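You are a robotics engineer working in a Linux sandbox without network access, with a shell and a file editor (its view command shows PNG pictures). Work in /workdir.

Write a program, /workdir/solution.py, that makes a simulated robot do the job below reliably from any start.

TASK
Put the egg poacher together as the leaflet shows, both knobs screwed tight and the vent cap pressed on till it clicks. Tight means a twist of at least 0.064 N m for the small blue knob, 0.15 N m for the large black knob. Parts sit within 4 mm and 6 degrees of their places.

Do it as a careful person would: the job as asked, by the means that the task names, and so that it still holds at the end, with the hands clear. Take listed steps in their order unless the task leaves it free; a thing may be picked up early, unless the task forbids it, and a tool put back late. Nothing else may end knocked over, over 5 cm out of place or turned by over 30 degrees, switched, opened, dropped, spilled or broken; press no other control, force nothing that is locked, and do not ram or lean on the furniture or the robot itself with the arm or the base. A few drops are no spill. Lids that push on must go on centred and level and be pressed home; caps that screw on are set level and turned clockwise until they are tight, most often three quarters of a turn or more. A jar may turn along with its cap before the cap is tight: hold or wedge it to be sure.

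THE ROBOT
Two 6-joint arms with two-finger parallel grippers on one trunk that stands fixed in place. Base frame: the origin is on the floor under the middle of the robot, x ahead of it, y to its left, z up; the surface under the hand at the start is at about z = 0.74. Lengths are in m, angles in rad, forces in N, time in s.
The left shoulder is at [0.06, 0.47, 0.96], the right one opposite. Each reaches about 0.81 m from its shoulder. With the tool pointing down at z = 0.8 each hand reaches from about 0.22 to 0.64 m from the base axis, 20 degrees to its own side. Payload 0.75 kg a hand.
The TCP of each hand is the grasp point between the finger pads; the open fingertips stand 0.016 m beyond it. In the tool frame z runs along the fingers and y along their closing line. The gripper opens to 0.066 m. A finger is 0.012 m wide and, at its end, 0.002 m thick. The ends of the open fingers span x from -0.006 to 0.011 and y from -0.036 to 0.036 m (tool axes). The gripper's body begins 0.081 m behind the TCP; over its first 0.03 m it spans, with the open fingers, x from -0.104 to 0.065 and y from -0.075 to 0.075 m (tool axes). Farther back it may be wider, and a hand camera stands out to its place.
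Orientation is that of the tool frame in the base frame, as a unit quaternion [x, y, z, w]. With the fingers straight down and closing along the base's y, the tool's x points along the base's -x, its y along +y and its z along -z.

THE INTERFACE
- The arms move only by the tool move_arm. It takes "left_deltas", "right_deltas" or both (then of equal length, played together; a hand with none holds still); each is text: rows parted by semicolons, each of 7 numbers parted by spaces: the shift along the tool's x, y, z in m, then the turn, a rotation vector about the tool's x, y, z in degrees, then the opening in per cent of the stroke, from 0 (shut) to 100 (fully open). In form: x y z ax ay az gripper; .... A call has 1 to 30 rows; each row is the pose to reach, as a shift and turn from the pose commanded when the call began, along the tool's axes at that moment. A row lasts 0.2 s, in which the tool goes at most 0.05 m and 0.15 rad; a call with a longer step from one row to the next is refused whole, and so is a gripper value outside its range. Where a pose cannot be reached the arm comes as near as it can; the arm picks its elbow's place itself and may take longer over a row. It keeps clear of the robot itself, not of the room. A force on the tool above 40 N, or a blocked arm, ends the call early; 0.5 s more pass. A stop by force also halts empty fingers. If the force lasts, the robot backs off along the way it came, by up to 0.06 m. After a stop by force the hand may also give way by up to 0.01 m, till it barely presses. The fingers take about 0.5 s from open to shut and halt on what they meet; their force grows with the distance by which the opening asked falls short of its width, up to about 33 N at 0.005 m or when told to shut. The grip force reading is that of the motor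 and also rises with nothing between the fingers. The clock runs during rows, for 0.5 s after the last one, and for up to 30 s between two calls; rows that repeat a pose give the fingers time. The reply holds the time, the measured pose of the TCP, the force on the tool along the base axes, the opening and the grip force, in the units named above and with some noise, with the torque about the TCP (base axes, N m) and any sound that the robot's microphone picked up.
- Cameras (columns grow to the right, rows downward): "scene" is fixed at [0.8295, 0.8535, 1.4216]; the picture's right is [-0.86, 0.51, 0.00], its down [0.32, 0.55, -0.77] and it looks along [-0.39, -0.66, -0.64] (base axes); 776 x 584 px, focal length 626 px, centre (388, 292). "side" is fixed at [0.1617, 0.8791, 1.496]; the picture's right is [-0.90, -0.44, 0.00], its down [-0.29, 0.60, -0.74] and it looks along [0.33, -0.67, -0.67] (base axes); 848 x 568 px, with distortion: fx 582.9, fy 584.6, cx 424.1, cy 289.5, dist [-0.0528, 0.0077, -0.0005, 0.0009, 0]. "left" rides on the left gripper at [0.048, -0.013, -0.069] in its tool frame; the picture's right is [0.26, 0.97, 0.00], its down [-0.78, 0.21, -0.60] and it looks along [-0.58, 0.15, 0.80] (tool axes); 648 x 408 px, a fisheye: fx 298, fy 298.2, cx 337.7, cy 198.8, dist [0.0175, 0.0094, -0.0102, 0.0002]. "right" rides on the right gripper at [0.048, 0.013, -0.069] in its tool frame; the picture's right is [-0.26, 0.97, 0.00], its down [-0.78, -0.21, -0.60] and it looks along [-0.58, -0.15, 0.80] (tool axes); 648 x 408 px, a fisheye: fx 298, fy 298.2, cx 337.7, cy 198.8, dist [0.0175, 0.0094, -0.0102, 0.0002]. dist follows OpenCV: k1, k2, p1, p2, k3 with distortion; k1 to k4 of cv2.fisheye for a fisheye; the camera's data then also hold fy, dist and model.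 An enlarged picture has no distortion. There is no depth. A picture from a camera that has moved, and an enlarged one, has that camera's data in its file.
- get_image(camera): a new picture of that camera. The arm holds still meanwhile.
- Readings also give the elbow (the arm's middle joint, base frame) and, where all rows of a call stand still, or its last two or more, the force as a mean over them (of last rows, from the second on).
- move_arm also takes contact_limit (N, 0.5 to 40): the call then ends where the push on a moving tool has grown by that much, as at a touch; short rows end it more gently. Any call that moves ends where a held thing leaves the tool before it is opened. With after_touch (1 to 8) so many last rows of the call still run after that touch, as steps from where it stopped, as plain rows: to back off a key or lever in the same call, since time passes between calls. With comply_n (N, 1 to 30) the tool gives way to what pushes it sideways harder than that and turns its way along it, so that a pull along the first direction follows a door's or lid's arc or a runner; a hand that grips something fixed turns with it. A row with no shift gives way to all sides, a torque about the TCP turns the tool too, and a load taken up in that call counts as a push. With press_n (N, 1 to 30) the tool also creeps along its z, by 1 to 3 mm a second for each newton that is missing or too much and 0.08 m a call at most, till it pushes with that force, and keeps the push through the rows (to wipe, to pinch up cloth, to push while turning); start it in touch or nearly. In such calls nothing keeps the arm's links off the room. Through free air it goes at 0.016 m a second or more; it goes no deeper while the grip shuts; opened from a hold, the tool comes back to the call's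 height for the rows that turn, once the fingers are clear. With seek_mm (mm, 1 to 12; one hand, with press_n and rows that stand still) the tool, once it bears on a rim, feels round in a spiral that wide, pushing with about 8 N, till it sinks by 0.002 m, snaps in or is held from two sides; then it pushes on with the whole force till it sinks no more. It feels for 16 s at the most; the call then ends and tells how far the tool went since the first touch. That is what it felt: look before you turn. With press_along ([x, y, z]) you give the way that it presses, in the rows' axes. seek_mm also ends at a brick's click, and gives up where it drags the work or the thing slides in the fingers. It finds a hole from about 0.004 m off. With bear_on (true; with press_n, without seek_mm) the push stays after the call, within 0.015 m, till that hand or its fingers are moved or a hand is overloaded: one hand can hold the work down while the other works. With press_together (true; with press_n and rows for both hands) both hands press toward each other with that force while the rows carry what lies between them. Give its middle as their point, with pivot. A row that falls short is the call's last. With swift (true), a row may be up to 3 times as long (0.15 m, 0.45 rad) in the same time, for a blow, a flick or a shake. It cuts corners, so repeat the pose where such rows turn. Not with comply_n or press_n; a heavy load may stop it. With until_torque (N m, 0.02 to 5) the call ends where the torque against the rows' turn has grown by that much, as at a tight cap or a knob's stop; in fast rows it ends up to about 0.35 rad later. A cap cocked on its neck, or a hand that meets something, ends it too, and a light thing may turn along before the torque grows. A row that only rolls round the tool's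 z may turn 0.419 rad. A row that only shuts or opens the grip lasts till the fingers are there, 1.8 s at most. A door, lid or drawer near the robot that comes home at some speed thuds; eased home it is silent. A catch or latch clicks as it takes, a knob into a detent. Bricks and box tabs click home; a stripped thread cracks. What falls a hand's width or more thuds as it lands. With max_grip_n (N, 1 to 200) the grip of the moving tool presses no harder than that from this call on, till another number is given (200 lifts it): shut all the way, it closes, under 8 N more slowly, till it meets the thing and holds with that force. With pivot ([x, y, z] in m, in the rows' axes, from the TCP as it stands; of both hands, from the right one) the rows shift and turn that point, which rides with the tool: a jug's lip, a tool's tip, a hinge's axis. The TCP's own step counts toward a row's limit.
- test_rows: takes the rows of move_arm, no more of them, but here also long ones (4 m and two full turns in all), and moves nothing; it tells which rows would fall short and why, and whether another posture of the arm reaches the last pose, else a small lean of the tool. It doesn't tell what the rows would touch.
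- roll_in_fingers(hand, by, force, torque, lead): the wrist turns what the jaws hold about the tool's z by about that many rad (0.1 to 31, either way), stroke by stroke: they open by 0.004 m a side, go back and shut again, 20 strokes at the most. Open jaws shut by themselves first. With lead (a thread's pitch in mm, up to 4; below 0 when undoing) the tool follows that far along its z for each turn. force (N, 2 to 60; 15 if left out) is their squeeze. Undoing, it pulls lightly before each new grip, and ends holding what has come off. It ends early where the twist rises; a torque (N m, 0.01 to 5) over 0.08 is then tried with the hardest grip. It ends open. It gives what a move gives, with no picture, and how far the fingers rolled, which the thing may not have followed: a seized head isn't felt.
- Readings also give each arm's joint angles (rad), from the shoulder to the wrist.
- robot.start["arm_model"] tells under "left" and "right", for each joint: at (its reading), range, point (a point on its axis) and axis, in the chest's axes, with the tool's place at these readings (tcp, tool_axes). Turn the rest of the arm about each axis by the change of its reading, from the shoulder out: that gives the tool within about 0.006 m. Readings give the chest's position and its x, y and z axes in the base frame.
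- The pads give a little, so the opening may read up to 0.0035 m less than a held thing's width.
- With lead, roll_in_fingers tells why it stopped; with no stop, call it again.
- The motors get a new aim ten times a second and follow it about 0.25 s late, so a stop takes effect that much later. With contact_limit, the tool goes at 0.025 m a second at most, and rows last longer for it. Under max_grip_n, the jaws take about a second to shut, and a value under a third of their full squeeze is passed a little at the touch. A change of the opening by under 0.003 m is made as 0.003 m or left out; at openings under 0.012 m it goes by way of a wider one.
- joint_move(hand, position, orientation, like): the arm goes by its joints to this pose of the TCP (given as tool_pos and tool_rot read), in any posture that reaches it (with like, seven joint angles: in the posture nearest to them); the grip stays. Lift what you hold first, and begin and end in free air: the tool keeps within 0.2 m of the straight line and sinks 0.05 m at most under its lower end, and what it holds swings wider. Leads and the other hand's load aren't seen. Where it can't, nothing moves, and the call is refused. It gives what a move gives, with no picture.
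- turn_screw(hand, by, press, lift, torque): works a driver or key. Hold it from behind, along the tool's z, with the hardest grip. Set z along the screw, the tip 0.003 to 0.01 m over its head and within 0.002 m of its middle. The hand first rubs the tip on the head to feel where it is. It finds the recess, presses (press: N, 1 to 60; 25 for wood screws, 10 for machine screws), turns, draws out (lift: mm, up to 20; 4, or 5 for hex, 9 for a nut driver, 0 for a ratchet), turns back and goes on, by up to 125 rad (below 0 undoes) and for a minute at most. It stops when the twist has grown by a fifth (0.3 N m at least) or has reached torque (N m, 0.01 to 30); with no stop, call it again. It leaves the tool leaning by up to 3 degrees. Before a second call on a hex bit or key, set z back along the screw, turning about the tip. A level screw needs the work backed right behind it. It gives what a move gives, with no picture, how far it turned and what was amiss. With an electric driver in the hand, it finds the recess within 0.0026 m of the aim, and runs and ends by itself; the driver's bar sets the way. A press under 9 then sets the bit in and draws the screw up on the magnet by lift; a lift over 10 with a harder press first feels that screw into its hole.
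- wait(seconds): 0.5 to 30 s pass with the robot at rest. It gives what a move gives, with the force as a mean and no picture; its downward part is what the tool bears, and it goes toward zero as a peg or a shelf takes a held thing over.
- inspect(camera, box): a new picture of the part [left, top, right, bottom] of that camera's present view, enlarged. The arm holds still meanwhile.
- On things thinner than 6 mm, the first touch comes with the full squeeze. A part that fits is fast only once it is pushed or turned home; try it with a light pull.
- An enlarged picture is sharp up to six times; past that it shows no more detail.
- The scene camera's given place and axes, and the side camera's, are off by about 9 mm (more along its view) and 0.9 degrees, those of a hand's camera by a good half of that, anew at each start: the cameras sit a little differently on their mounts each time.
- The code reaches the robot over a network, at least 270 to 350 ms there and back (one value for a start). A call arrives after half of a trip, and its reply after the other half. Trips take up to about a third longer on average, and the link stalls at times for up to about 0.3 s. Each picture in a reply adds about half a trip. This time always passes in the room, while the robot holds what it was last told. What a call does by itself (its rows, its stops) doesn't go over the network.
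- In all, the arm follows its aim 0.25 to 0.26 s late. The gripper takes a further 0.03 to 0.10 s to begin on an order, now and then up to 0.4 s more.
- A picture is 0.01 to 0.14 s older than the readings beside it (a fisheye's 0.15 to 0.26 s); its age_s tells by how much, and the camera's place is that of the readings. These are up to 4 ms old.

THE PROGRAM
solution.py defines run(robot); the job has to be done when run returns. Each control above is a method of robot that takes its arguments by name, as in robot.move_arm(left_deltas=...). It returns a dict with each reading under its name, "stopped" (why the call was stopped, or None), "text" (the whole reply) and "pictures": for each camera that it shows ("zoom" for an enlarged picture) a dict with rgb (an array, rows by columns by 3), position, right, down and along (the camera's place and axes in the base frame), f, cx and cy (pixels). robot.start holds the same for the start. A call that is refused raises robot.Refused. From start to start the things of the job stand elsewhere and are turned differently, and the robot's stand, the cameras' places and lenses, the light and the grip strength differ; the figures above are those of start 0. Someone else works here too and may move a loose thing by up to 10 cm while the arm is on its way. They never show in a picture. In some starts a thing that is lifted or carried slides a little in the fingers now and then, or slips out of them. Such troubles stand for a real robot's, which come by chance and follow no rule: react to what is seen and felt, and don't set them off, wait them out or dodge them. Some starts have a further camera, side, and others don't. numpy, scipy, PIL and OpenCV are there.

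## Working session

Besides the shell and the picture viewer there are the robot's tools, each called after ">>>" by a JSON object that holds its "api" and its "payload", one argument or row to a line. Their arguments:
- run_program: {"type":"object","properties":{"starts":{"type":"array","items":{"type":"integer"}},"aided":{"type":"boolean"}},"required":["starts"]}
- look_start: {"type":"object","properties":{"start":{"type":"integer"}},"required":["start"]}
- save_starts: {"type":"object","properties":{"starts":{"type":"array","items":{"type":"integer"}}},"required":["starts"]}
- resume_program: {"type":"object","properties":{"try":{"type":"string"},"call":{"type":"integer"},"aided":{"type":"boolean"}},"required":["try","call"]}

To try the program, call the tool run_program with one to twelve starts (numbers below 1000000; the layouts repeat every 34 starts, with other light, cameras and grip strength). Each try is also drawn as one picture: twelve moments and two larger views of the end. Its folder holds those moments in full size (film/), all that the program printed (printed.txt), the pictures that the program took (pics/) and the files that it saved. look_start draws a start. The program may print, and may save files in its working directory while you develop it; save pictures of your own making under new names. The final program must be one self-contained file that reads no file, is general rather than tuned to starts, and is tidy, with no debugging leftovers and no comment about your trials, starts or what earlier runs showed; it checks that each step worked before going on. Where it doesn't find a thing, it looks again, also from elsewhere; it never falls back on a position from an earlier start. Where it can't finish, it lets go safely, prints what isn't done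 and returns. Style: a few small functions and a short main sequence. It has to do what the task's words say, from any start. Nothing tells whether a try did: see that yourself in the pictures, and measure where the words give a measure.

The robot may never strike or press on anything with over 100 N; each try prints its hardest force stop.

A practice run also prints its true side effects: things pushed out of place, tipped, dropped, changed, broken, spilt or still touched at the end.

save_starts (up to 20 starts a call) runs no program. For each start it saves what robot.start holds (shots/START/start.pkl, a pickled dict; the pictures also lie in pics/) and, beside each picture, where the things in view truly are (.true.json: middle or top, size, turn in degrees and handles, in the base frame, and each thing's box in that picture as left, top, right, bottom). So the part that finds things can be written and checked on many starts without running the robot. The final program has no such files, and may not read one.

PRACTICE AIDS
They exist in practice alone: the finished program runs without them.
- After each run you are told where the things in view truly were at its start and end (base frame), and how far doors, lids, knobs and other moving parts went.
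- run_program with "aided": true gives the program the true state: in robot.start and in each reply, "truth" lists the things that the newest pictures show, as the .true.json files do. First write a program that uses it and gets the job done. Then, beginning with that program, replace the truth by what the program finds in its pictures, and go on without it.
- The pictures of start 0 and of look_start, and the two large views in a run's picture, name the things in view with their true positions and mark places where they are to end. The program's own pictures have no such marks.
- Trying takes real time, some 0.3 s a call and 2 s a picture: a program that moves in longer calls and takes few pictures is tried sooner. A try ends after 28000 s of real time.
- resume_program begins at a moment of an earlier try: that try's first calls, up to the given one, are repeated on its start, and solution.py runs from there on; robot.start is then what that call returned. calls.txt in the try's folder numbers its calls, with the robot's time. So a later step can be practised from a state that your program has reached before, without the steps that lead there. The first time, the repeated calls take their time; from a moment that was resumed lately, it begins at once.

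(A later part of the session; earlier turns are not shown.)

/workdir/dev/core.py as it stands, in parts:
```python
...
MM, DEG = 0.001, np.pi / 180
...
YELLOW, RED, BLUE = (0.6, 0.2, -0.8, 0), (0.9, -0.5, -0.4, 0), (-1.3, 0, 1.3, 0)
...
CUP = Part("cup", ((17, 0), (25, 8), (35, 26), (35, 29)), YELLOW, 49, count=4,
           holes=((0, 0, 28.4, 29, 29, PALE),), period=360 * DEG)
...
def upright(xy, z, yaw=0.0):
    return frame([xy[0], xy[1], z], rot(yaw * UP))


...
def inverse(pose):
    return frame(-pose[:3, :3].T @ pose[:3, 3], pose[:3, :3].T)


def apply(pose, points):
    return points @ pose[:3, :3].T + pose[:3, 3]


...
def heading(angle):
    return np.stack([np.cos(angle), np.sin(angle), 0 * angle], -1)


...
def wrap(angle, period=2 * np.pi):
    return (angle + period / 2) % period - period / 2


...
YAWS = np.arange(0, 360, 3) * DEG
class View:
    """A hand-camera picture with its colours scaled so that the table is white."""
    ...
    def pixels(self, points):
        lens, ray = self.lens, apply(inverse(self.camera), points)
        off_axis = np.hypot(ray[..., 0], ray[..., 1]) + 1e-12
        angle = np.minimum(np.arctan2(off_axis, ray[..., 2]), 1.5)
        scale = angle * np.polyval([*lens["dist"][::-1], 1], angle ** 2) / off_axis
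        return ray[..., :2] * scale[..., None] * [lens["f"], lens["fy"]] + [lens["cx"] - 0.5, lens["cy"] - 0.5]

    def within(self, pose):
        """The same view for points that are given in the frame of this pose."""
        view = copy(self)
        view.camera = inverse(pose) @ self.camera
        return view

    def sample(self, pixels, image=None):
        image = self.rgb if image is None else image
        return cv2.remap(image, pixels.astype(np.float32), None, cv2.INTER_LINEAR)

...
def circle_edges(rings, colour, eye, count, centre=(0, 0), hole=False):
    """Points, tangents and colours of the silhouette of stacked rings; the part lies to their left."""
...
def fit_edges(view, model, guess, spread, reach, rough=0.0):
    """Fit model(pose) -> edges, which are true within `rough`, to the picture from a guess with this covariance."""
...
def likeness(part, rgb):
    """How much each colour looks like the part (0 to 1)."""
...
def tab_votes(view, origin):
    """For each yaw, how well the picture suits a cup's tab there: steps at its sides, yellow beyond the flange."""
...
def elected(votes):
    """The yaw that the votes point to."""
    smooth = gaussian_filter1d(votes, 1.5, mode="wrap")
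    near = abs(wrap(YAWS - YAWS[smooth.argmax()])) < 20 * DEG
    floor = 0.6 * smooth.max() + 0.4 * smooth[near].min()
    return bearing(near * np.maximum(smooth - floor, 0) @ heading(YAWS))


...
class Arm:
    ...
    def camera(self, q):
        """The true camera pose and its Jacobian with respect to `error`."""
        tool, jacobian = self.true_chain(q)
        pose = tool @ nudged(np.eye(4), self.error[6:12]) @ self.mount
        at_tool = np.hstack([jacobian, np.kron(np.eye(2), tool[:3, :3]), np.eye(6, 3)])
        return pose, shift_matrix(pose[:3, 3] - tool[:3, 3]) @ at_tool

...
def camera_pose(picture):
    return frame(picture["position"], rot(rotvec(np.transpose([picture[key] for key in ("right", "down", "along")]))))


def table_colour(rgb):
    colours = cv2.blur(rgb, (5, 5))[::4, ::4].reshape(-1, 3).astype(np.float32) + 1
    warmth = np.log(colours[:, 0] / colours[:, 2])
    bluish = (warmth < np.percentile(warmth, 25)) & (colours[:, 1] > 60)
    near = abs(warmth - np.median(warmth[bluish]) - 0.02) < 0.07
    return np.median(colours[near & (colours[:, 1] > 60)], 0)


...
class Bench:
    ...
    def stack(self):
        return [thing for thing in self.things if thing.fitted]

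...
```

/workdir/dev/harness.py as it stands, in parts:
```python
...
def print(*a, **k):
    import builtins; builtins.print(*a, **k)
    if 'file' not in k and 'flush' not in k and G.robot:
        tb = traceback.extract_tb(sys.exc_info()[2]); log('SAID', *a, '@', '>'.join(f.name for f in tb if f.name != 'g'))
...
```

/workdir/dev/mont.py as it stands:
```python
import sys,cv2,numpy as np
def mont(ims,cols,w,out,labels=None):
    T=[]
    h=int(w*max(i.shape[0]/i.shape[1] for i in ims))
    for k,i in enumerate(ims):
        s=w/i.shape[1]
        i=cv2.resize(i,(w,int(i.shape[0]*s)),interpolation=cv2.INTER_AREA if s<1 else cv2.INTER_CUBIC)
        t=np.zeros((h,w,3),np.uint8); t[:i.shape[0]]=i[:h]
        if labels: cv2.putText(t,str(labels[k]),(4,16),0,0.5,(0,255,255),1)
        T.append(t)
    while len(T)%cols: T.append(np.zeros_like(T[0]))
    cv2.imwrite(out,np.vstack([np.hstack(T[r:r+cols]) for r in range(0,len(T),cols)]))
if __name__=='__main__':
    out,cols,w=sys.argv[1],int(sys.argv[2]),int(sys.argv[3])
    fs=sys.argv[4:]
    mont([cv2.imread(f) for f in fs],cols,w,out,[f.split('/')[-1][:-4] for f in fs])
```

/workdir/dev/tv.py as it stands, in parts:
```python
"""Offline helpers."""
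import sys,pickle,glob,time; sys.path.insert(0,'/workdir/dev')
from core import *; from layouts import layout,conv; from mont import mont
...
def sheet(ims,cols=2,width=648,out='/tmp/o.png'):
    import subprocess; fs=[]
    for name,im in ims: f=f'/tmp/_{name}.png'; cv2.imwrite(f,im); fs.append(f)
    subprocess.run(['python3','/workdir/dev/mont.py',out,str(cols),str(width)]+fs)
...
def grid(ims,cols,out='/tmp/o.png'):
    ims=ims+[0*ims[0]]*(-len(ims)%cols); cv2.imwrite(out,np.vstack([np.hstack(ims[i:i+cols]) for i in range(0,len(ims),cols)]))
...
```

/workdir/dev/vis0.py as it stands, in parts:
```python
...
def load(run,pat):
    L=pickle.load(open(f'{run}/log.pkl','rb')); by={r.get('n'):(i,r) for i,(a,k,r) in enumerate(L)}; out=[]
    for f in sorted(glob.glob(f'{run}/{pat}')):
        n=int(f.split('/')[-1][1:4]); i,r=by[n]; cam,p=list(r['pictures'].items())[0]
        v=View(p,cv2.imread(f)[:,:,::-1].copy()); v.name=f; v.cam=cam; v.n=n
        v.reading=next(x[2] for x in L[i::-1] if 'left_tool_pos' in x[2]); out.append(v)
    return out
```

```bash
cd /workdir; mkdir -p /tmp/chk; cat > dev/ends.py <<'E'
"""End poses as reported by run_program: pan, carrier, cups, lid (x, y, yaw); deviations from their places."""
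import numpy as np
R31={
400:((.378,-.018,-33),(.319,.021,-120),[(.304,.073,106),(.372,.035,18),(.266,.006,-152),(.333,-.033,-73)],(.318,.02,-31)),
373:((.387,-.004,-23),(.323,.023,-114),[(.374,.043,20),(.303,.074,112),(.342,-.028,-70),(.271,.003,-160)],(.323,.026,-22)),
374:((.368,-.017,-34),(.31,.022,-124),[(.299,.076,101),(.364,.032,11),(.32,-.031,-79),(.256,.011,-170)],(.309,.024,-34)),
375:((.39,.014,-19),(.323,.036,-109),[(.372,.06,26),(.299,.085,115),(.274,.012,-155),(.347,-.013,-63)],(.323,.038,-19)),
376:((.386,-.009,-28),(.324,.025,-117),[(.376,.041,18),(.307,.077,108),(.34,-.027,-72),(.271,.008,-161)],(.323,.024,-28)),
377:((.377,-.012,-28),(.316,.022,-118),[(.299,.074,107),(.368,.038,17),(.332,-.03,-72),(.263,.006,-163)],(.316,.021,-26)),
378:((.381,-.016,-31),(.321,.021,-120),[(.307,.074,107),(.374,.036,18),(.336,-.032,-75),(.268,.007,-165)],(.32,.019,-27)),
379:((.377,-.008,-33),(.319,.031,-124),[(.308,.085,102),(.373,.041,11),(.265,.02,-168),(.329,-.023,-79)],(.32,.032,-31)),
380:((.38,-.006,-32),(.321,.03,-123),[(.309,.084,102),(.375,.042,11),(.267,.018,-168),(.332,-.023,-79)],(.32,.03,-34)),
381:((.373,-.017,-32),(.313,.021,-121),[(.299,.074,104),(.366,.036,15),(.259,.008,-167),(.327,-.032,-75)],(.313,.019,-33)),
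382:((.386,-.017,-28),(.325,.016,-32),[(.313,.07,96),(.378,.029,11),(.271,.003,-160),(.337,-.037,-79)],(.325,.017,-29)),
383:((.386,-.007,-24),(.321,.022,-118),[(.373,.037,14),(.305,.074,107),(.337,-.031,-74),(.268,.006,-163)],(.321,.023,-21))}
w=lambda a,p:(a+p/2)%p-p/2
def show(R):
    for s,(p,c,cups,l) in R.items():
        ax=np.array(p[:2])-.0705*np.array([np.cos(np.radians(p[2])),np.sin(np.radians(p[2]))])
        d=lambda q:1e3*np.hypot(*(np.array(q[:2])-ax))
        print(s,'carrier %+d (%.1f mm) lid %+d (%.1f mm)'%(w(c[2]-p[2],90),d(c),w(l[2]-p[2],360),d(l)),'cups vs carrier',[int(w(k[2]-c[2]-45,90)) for k in cups],'vs pan',[int(w(k[2]-p[2]-45,90)) for k in cups])
if __name__=='__main__': show(R31)
E
python3 dev/ends.py
```

```text
400 carrier +3 (0.6 mm) lid +2 (1.0 mm) cups vs carrier [1, 3, 13, 2] vs pan [4, 6, 16, 5]
373 carrier -1 (1.0 mm) lid +1 (2.6 mm) cups vs carrier [-1, 1, -1, -1] vs pan [-2, 0, -2, -2]
374 carrier +0 (0.6 mm) lid +0 (1.7 mm) cups vs carrier [0, 0, 0, -1] vs pan [0, 0, 0, -1]
375 carrier +0 (1.0 mm) lid +0 (1.1 mm) cups vs carrier [0, -1, -1, 1] vs pan [0, -1, -1, 1]
376 carrier +1 (0.9 mm) lid +0 (0.8 mm) cups vs carrier [0, 0, 0, 1] vs pan [1, 1, 1, 2]
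377 carrier +0 (1.5 mm) lid +2 (1.3 mm) cups vs carrier [0, 0, 1, 0] vs pan [0, 0, 1, 0]
378 carrier +1 (0.8 mm) lid +4 (1.4 mm) cups vs carrier [2, 3, 0, 0] vs pan [3, 4, 1, 1]
379 carrier -1 (1.3 mm) lid +2 (2.7 mm) cups vs carrier [1, 0, 1, 0] vs pan [0, -1, 0, -1]
380 carrier -1 (1.6 mm) lid -2 (1.4 mm) cups vs carrier [0, -1, 0, -1] vs pan [-1, -2, -1, -2]
381 carrier +1 (0.7 mm) lid -1 (1.4 mm) cups vs carrier [0, 1, -1, 1] vs pan [1, 2, 0, 2]
382 carrier -4 (1.3 mm) lid -1 (1.5 mm) cups vs carrier [-7, -2, 7, -2] vs pan [-11, -6, 3, -6]
383 carrier -4 (0.7 mm) lid +3 (1.5 mm) cups vs carrier [-3, 0, -1, 0] vs pan [-7, -4, -5, -4]
```

```bash
cd /workdir; for s in 400 382; do echo == $s; python3 - $s <<'E'
import sys,glob,json,os
s=sys.argv[1]; d=f'runs/031_start{s}'
calls=[l.split() for l in open(d+'/calls.txt')]
img=[(int(c[0]),c[1]) for c in calls if c[3]=='get_image']
fs=sorted(f for f in glob.glob(d+'/pics/*.json') if not os.path.basename(f).startswith('000'))
print(len(img),len(fs))
prev=0
for (n,t),f in zip(img,fs):
    j=json.load(open(f))
    if 560<float(t)<1010: print(os.path.basename(f)[:-5],n,'(+%d)'%(n-prev),t,[round(x,3) for x in j['position']])
    prev=n
E
done
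```

```text
== 400
134 134
324_left 281 (+16) 582.1 [0.344, 0.123, 1.01]
326_left 283 (+2) 585.9 [0.443, 0.346, 0.961]
328_left 285 (+2) 587.9 [0.447, 0.346, 0.908]
330_left 287 (+2) 590.3 [0.447, 0.346, 0.888]
337_left 294 (+7) 600.2 [0.451, 0.344, 0.886]
341_left 297 (+3) 613.4 [0.432, 0.003, 0.933]
345_left 301 (+4) 619.3 [0.431, 0.003, 0.918]
363_left 318 (+17) 646.7 [0.431, 0.003, 1.009]
365_left 320 (+2) 652.7 [0.611, 0.392, 0.931]
367_left 322 (+2) 655.2 [0.624, 0.39, 0.881]
369_left 324 (+2) 657.0 [0.632, 0.388, 0.864]
376_left 331 (+7) 666.9 [0.635, 0.388, 0.859]
378_left 333 (+2) 672.0 [0.499, 0.414, 0.858]
390_left 344 (+11) 692.0 [0.546, 0.312, 0.96]
392_left 346 (+2) 694.1 [0.541, 0.315, 0.908]
394_left 348 (+2) 695.8 [0.542, 0.313, 0.887]
399_left 353 (+5) 702.3 [0.542, 0.313, 0.883]
401_left 355 (+2) 709.5 [0.214, 0.037, 0.938]
406_left 359 (+4) 715.4 [0.215, 0.039, 0.922]
421_left 374 (+15) 739.5 [0.214, 0.032, 1.012]
423_left 376 (+2) 743.9 [0.507, 0.085, 0.912]
425_left 378 (+2) 746.6 [0.539, 0.061, 0.849]
428_left 380 (+2) 748.4 [0.547, 0.052, 0.836]
436_left 388 (+8) 760.4 [0.559, 0.046, 0.832]
438_left 390 (+2) 766.9 [0.395, 0.169, 0.855]
447_left 399 (+9) 783.6 [0.425, 0.198, 0.964]
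449_left 401 (+2) 785.6 [0.426, 0.196, 0.908]
451_left 403 (+2) 787.4 [0.427, 0.199, 0.889]
457_left 408 (+5) 793.9 [0.43, 0.195, 0.886]
460_left 411 (+3) 803.5 [0.31, -0.083, 0.941]
464_left 415 (+4) 809.4 [0.312, -0.082, 0.923]
481_left 431 (+16) 835.7 [0.3, -0.066, 1.012]
483_left 433 (+2) 838.5 [0.285, -0.069, 1.036]
485_left 435 (+2) 841.8 [0.231, 0.063, 1.042]
488_right 438 (+3) 848.9 [0.265, -0.059, 1.046]
490_right 440 (+2) 852.2 [0.242, 0.082, 1.049]
492_right 442 (+2) 855.9 [0.366, -0.3, 0.98]
494_right 444 (+2) 858.4 [0.365, -0.299, 0.92]
496_right 446 (+2) 860.2 [0.365, -0.299, 0.898]
501_right 451 (+5) 866.7 [0.366, -0.299, 0.891]
503_right 453 (+2) 873.9 [0.331, -0.027, 0.961]
506_right 455 (+2) 876.2 [0.332, -0.026, 0.944]
516_right 465 (+10) 890.9 [0.33, -0.027, 1.007]
518_right 467 (+2) 897.0 [0.387, -0.585, 0.942]
520_right 469 (+2) 899.9 [0.383, -0.587, 0.871]
522_right 471 (+2) 901.7 [0.382, -0.588, 0.85]
527_right 476 (+5) 908.7 [0.385, -0.588, 0.846]
529_right 478 (+2) 916.3 [0.286, -0.02, 0.973]
534_right 482 (+4) 922.4 [0.284, -0.018, 0.956]
544_right 492 (+10) 938.2 [0.284, -0.016, 0.932]
549_right 497 (+5) 944.8 [0.284, -0.017, 1.023]
551_right 499 (+2) 950.3 [0.393, -0.49, 0.943]
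553_right 501 (+2) 952.7 [0.391, -0.491, 0.884]
555_right 503 (+2) 954.6 [0.391, -0.492, 0.865]
560_right 508 (+5) 961.7 [0.394, -0.493, 0.86]
564_right 511 (+3) 975.2 [0.361, 0.04, 0.987]
568_right 515 (+4) 981.2 [0.361, 0.04, 0.969]
== 382
115 115
322_left 279 (+2) 565.5 [0.439, -0.001, 0.935]
327_left 284 (+5) 573.0 [0.436, 0.002, 0.914]
343_left 299 (+15) 597.1 [0.438, -0.004, 1.008]
345_left 301 (+2) 603.0 [0.604, 0.328, 0.955]
347_left 303 (+2) 605.1 [0.609, 0.327, 0.895]
351_left 307 (+4) 610.1 [0.614, 0.324, 0.885]
356_left 312 (+5) 616.5 [0.617, 0.324, 0.884]
358_left 314 (+2) 623.0 [0.222, 0.042, 0.933]
364_left 319 (+5) 630.6 [0.222, 0.047, 0.919]
382_left 337 (+18) 659.6 [0.228, 0.049, 1.011]
385_left 339 (+2) 664.0 [0.564, 0.205, 0.936]
387_left 341 (+2) 666.6 [0.586, 0.197, 0.885]
390_left 344 (+3) 670.2 [0.589, 0.193, 0.874]
395_left 349 (+5) 676.5 [0.599, 0.188, 0.865]
398_left 352 (+3) 686.0 [0.294, -0.09, 0.936]
404_left 358 (+6) 695.1 [0.293, -0.084, 0.915]
423_left 376 (+18) 723.8 [0.279, -0.072, 0.998]
425_left 378 (+2) 727.0 [0.289, -0.065, 1.037]
427_left 380 (+2) 730.2 [0.234, 0.063, 1.039]
431_right 383 (+3) 737.6 [0.267, -0.055, 1.04]
433_right 385 (+2) 740.8 [0.247, 0.087, 1.038]
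435_right 387 (+2) 744.6 [0.466, -0.277, 0.979]
437_right 389 (+2) 746.9 [0.47, -0.278, 0.916]
439_right 391 (+2) 748.7 [0.472, -0.275, 0.895]
444_right 396 (+5) 755.2 [0.471, -0.275, 0.886]
446_right 398 (+2) 762.4 [0.336, -0.018, 0.963]
449_right 401 (+3) 766.1 [0.335, -0.019, 0.947]
459_right 410 (+9) 780.5 [0.336, -0.022, 1.006]
461_right 412 (+2) 786.7 [0.587, -0.498, 0.942]
463_right 414 (+2) 789.5 [0.591, -0.495, 0.871]
465_right 416 (+2) 791.2 [0.589, -0.496, 0.847]
470_right 421 (+5) 798.1 [0.592, -0.499, 0.846]
472_right 423 (+2) 805.3 [0.296, -0.013, 0.973]
476_right 427 (+4) 811.1 [0.293, -0.013, 0.955]
486_right 436 (+9) 825.1 [0.292, -0.015, 0.93]
491_right 441 (+5) 832.3 [0.291, -0.015, 1.021]
493_right 443 (+2) 838.4 [0.223, -0.384, 0.934]
495_right 445 (+2) 841.3 [0.232, -0.382, 0.883]
497_right 447 (+2) 843.0 [0.232, -0.384, 0.863]
502_right 452 (+5) 849.9 [0.234, -0.382, 0.858]
506_right 455 (+3) 862.4 [0.366, 0.045, 0.984]
510_right 459 (+4) 868.2 [0.365, 0.045, 0.968]
527_right 476 (+17) 904.5 [0.343, 0.066, 0.955]
529_right 478 (+2) 906.5 [0.344, 0.066, 0.955]
536_right 484 (+6) 919.0 [0.365, -0.003, 0.994]
```

```bash
cd /workdir; python3 - <<'E'
import sys; sys.path.insert(0,'dev')
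from tv import *
g=lambda s,n:(f'{s}_{n}',cv2.imread(f'runs/031_start{s}/pics/{n}.png'))
sheet([g(400,n) for n in('483_left','485_left','488_right','490_right','506_right','516_right')],2,760,'/tmp/o1.png')
sheet([g(382,n) for n in('425_left','427_left','431_right','433_right','449_right','459_right')],2,760,'/tmp/o2.png')
E
```

```text
(no output)
```

View /tmp/o1.png

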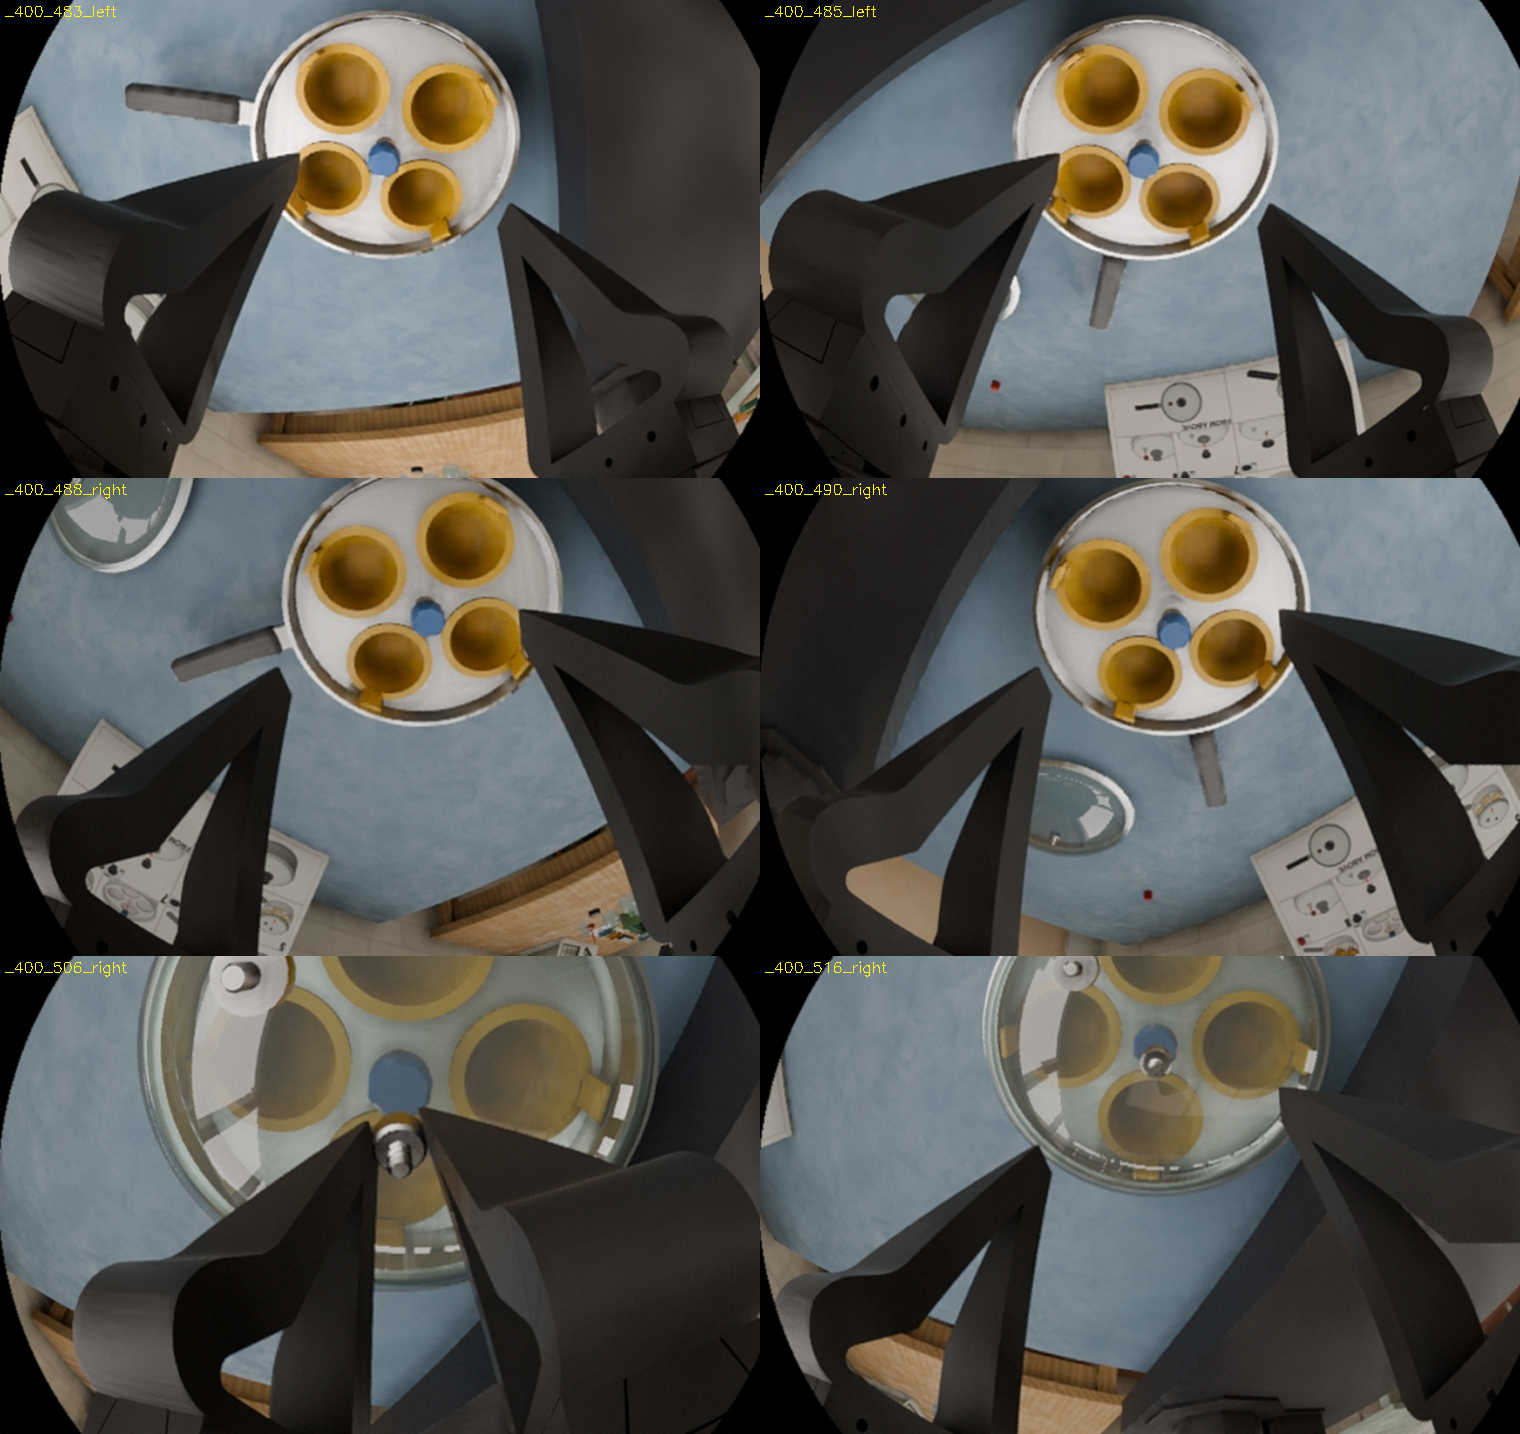

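View /tmp/o2.png

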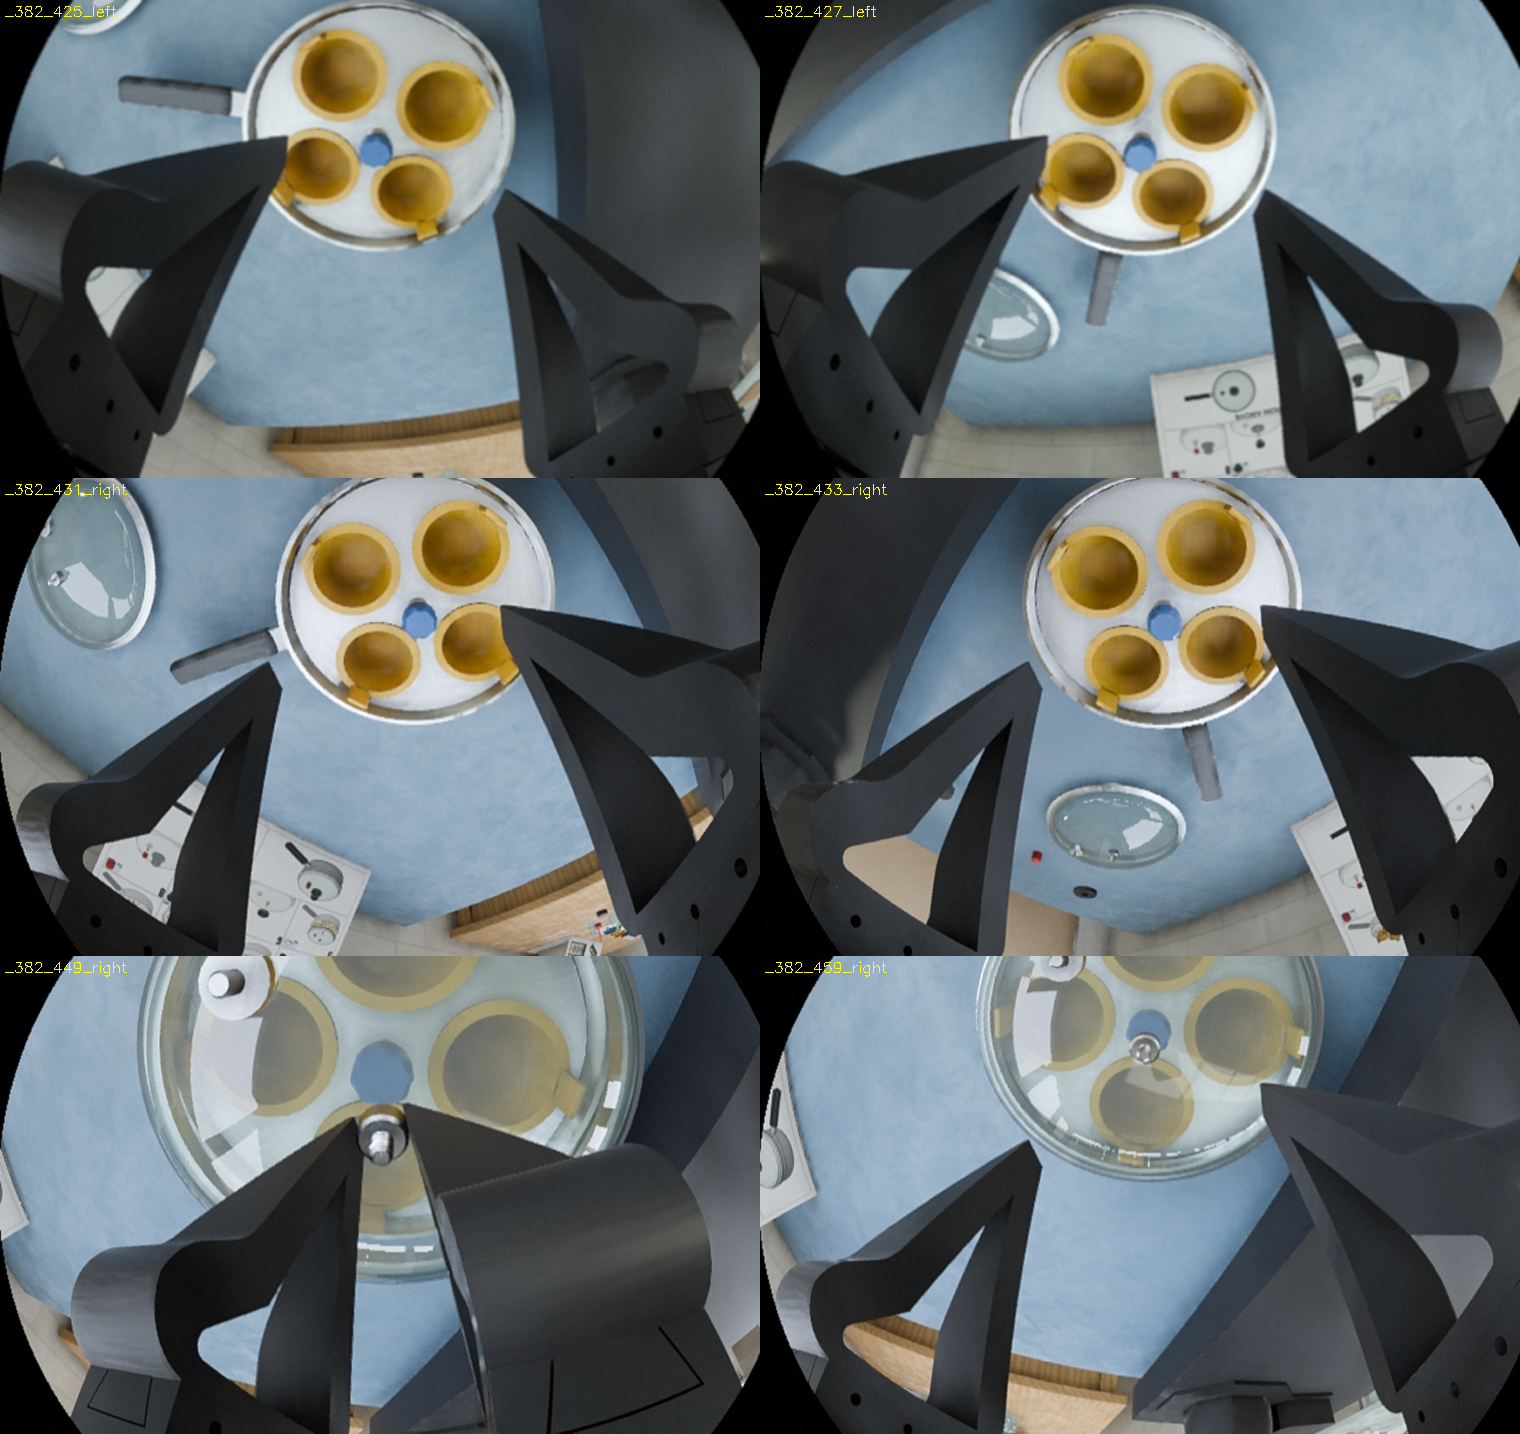

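```bash
cd /workdir; export OMP_NUM_THREADS=1; cat > dev/tabs.py <<'E'
"""Tab angles against the cups' own square in any hand picture of a run; also a rectified picture."""
import sys,json,glob,os; sys.path.insert(0,'/workdir/dev')
from tv import *
from ends import R31
def load(run,name):
    f=f'/workdir/runs/{run}/pics/{name}'; p=json.load(open(f+'.json')); p['rgb']=cv2.imread(f+'.png')[:,:,::-1].copy()
    h=name.split('_')[1]; w=table_colour(cv2.imread(f'/workdir/runs/{run}/pics/000_{h}.png')[:,:,::-1].copy())
    v=View(p,w); v.camera=camera_pose(p); dark=(cv2.blur(v.rgb,(3,3))[...,0]<0.62)&(likeness(CUP,v.rgb)<.1)
    v.free&=1-cv2.dilate(cv2.morphologyEx(dark.astype(np.uint8),cv2.MORPH_OPEN,np.ones((15,15))),np.ones((5,5)))
    return v
LOC=[upright(heading(t)*56*MM,0,t) for t in np.arange(45,360,90)*DEG]
def square(v,xy,yaw):
    def model(pose):
        E=[]
        for l in LOC:
            p,t,c=circle_edges(((35,26),(35,29)),YELLOW,apply(inverse(pose@l),v.camera[:3,3]),48); E.append((apply(l,p),t@l[:3,:3].T,c))
        return [np.vstack(c) for c in zip(*E)]
    best=None; rng=np.random.default_rng(0)
    for k in range(6):
        g=upright(xy+(k>0)*rng.normal(0,.008,2),.7625,yaw)
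        f=fit_edges(v,model,g,np.diag([.012,.012,.008,.05,.05,.07])**2,45)
        if best is None or f.match>best.match: best=f
    return best
def rect(v,pose,z=47,size=460):
    s=np.linspace(-.115,.115,size); G=np.stack(np.broadcast_arrays(s[None],-s[:,None],z*MM),-1)
    im=v.sample(v.pixels(apply(pose,G)),v.lens['rgb'])[:,:,::-1].copy(); im=np.clip((im.astype(float)-im.mean())*1.6+140,0,255).astype(np.uint8)
    for l in LOC:
        for y in(-9,9):
            a,b=[(apply(l,np.array([x,y,0])*MM)[:2]*[1,-1]/.23+.5)*size for x in(37,44)]; cv2.line(im,tuple(a.astype(int)),tuple(b.astype(int)),(0,0,255),1)
    return im
def tabs(v,pose):
    out=[]
    for l in LOC:
        vo=tab_votes(v.within(pose@l),0); vo=np.where(abs(wrap(YAWS))<30*DEG,vo,-1); out.append((wrap(elected(vo))/DEG,vo.max()))
    return out
if __name__=='__main__':
    s=int(sys.argv[1]); ims=[]; c=R31[s][1]
    print('end',[(k[2],int(wrap(k[2]-c[2]-45,90))) for k in R31[s][2]],'order',[int(wrap(c[2]+a,360)) for a in range(45,360,90)])
    for n in sys.argv[2:]:
        v=load(f'031_start{s}',n); f=square(v,np.array(c[:2]),c[2]*DEG)
        print(n,'match %.2f'%f.match,' '.join('%+5.1f(%.2f)'%t for t in tabs(v,f.pose)))
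        im=rect(v,f.pose); cv2.putText(im,n,(4,14),0,.5,(0,255,255),1); ims.append(im)
    grid(ims,3)
E
ls runs/031_start400/pics | grep png | tail -28 | tr '\n' ' '; python3 dev/tabs.py 400 421_left 483_left 485_left 488_right 490_right 506_right 516_right 549_right; cp /tmp/o.png /tmp/o1.png; python3 dev/tabs.py 382 425_left 427_left 431_right 433_right 449_right 459_right 491_right
```

```text
522_right.png 527_right.png 529_right.png 534_right.png 544_right.png 549_right.png 551_right.png 553_right.png 555_right.png 560_right.png 564_right.png 568_right.png 582_right.png 584_right.png 591_right.png 653_right.png 655_right.png 657_right.png 659_right.png 661_right.png 669_right.png 672_right.png 674_right.png 679_right.png 688_right.png 694_right.png 696_right.png 698_right.png end [(106, 1), (18, 3), (-152, 13), (-73, 2)] order [-75, 15, 105, -165]
421_left match 0.31 +18.0(-0.23)  +0.9(1.25)  +0.9(0.80)  -2.8(0.39)
483_left match 0.45  +1.1(0.39)  -3.1(1.25)  +0.9(1.25)  +3.0(0.31)
485_left match 0.42  +5.8(1.25)  +0.5(1.25)  -0.0(0.47)  +3.8(0.32)
488_right match 0.43  +1.9(0.55)  -1.0(1.25)  -0.3(1.23)  +2.4(0.41)
490_right match 0.44  +4.6(1.25)  -0.4(1.25)  -1.3(0.40)  +1.3(0.60)
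506_right match 0.23  +0.0(0.00) +17.6(-0.14)  +2.9(1.05)  +3.9(1.18)
516_right match 0.45  +0.0(0.00)  -0.5(0.80)  -0.5(0.78)  +2.3(0.91)
549_right match 0.34 +12.2(0.30)  +4.3(0.44)  -0.5(0.91)  +0.0(0.00)
end [(96, -7), (11, -2), (-160, 7), (-79, -2)] order [13, 103, -167, -77]
425_left match 0.46  -0.1(1.19)  -1.1(1.25)  +0.8(0.30)  +0.2(0.48)
427_left match 0.44  -0.6(1.25)  -0.8(0.60)  -2.1(0.32)  +1.6(1.25)
431_right match 0.53  +0.1(1.25)  +1.5(0.96)  -0.0(0.49)  -1.2(0.41)
433_right match 0.46  +0.1(1.25)  -1.0(0.46)  -2.4(0.50)  +0.7(1.25)
449_right match 0.39  +5.4(-0.32)  -1.5(0.22)  -1.5(0.75)  +0.0(0.00)
459_right match 0.38  -2.4(0.36)  -8.2(0.39)  +6.5(0.78)  +0.0(0.00)
491_right match 0.20  -3.0(0.14) +15.7(0.16)  +0.0(0.00)  -3.4(0.26)
```

View /tmp/o1.png

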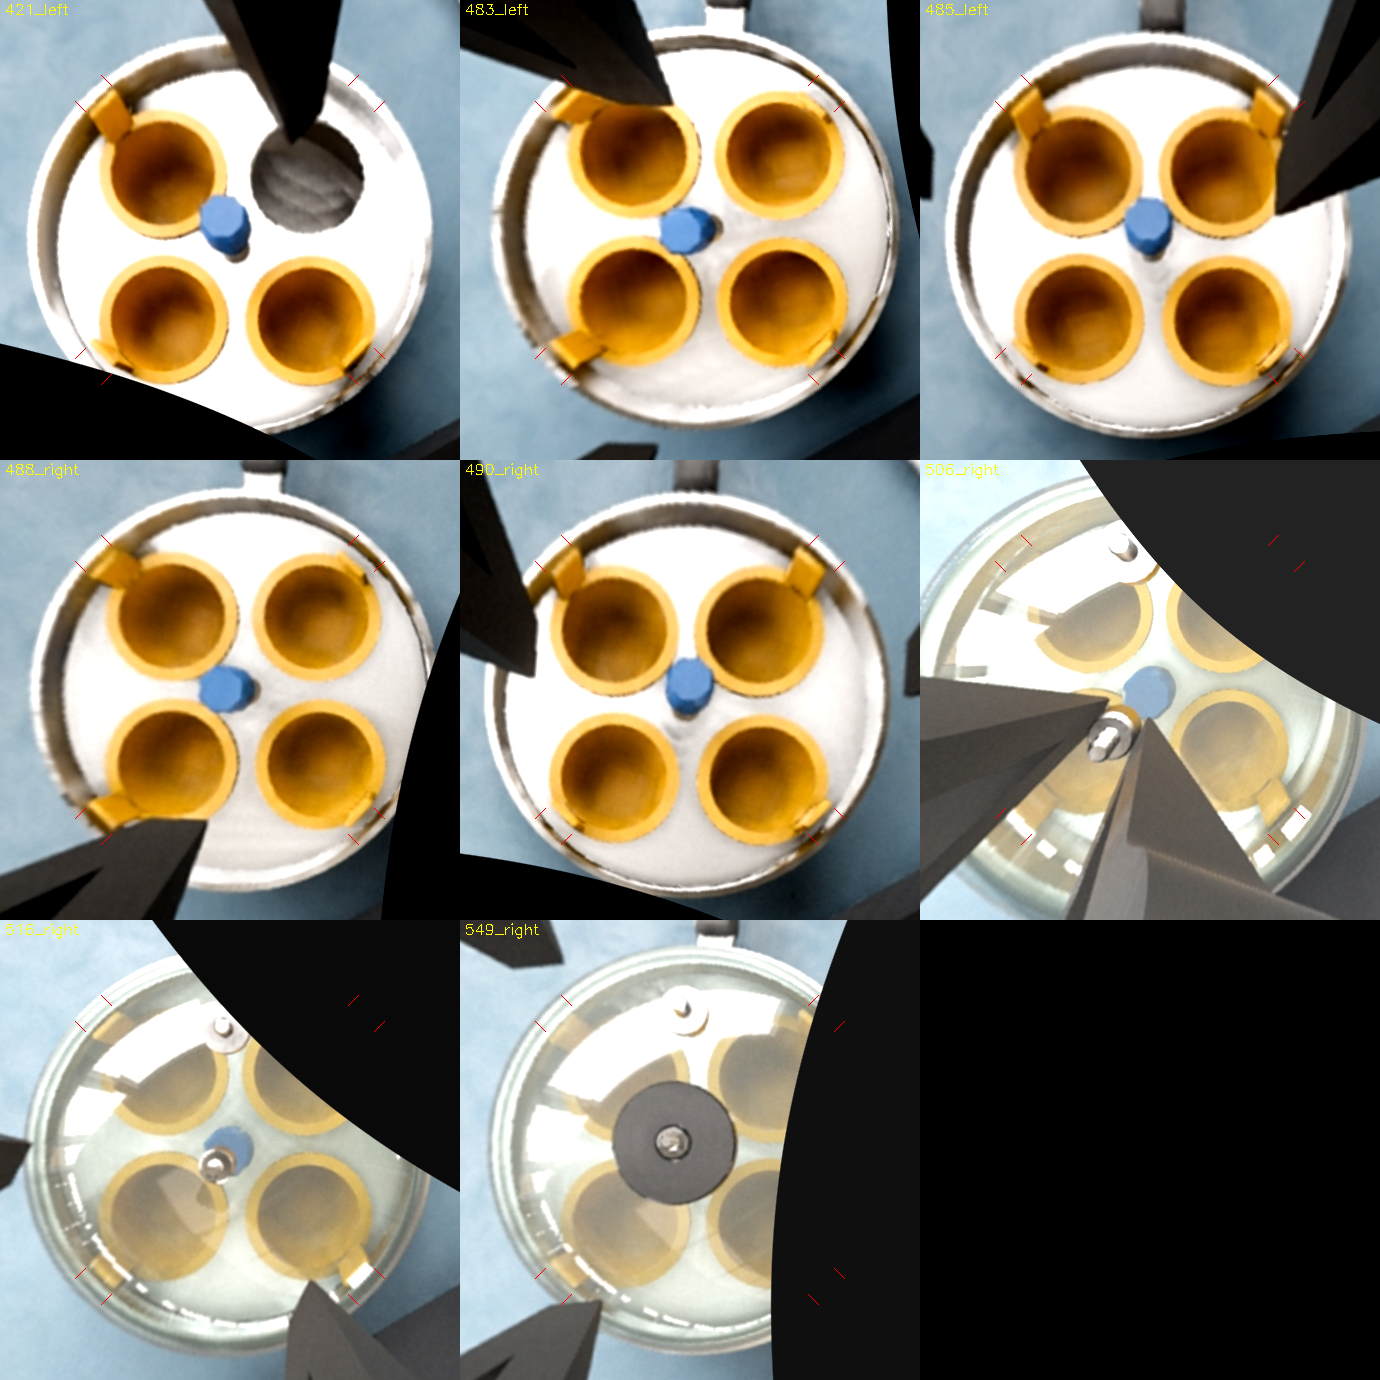

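```bash
cd /workdir; export OMP_NUM_THREADS=1; python3 - <<'E'
import glob,json,os
d='runs/031_start400'
calls=[l.split() for l in open(d+'/calls.txt')]
img=[(int(c[0]),c[1]) for c in calls if c[3]=='get_image']
fs=sorted(f for f in glob.glob(d+'/pics/*.json') if not os.path.basename(f).startswith('000'))
prev=0
for (n,t),f in zip(img,fs):
    j=json.load(open(f))
    if 970<float(t): print(os.path.basename(f)[:-5],n,'(+%d)'%(n-prev),t,[round(x,3) for x in j['position']])
    prev=n
E
python3 dev/tabs.py 400 549_right 564_right 591_right 653_right 655_right 657_right 659_right 674_right 698_right
```

```text
564_right 511 (+3) 975.2 [0.361, 0.04, 0.987]
568_right 515 (+4) 981.2 [0.361, 0.04, 0.969]
582_right 529 (+14) 1012.7 [0.339, 0.064, 0.96]
584_right 531 (+2) 1014.9 [0.341, 0.063, 0.96]
591_right 537 (+6) 1026.7 [0.362, -0.006, 0.994]
653_right 596 (+59) 1198.7 [0.222, 0.033, 1.046]
655_right 598 (+2) 1201.6 [0.285, 0.102, 1.05]
657_right 600 (+2) 1207.4 [0.608, -0.407, 0.931]
659_right 602 (+2) 1210.0 [0.62, -0.408, 0.866]
661_right 604 (+2) 1211.8 [0.624, -0.408, 0.847]
669_right 612 (+8) 1223.3 [0.632, -0.409, 0.843]
672_right 615 (+3) 1234.2 [0.409, -0.055, 0.955]
674_right 617 (+2) 1236.1 [0.409, -0.055, 0.955]
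679_right 622 (+5) 1243.7 [0.409, -0.053, 0.944]
688_right 631 (+9) 1257.8 [0.41, -0.051, 0.928]
694_right 636 (+5) 1264.6 [0.418, -0.054, 1.015]
696_right 638 (+2) 1266.6 [0.397, -0.044, 0.994]
698_right 640 (+2) 1268.6 [0.398, -0.044, 0.966]
end [(106, 1), (18, 3), (-152, 13), (-73, 2)] order [-75, 15, 105, -165]
549_right match 0.34 +12.2(0.30)  +4.3(0.44)  -0.5(0.91)  +0.0(0.00)
564_right match 0.37  +3.1(0.86)  +0.0(0.00)  -2.7(0.95)  +0.0(0.00)
591_right match 0.48  +0.7(0.40) +14.6(0.12)  -1.7(0.83) +15.2(0.81)
653_right match 0.41  +2.3(0.85)  +3.2(0.72)  -1.1(0.76) -10.4(0.46)
655_right match 0.42  +3.1(0.80)  +6.3(0.35)  -1.6(0.68) +12.5(0.94)
657_right match 0.00  +0.0(0.00)  +0.0(0.00)  +0.0(0.00)  +0.0(0.00)
659_right match 0.00  +0.0(0.00)  +0.0(0.00)  +0.0(0.00)  +0.0(0.00)
674_right match 0.29  -3.2(0.28)  +1.7(0.42) +11.6(-0.08)  +0.0(0.00)
698_right match 0.38  +1.9(0.36)  +6.2(0.43)  +1.7(0.74) +12.6(1.09)
```

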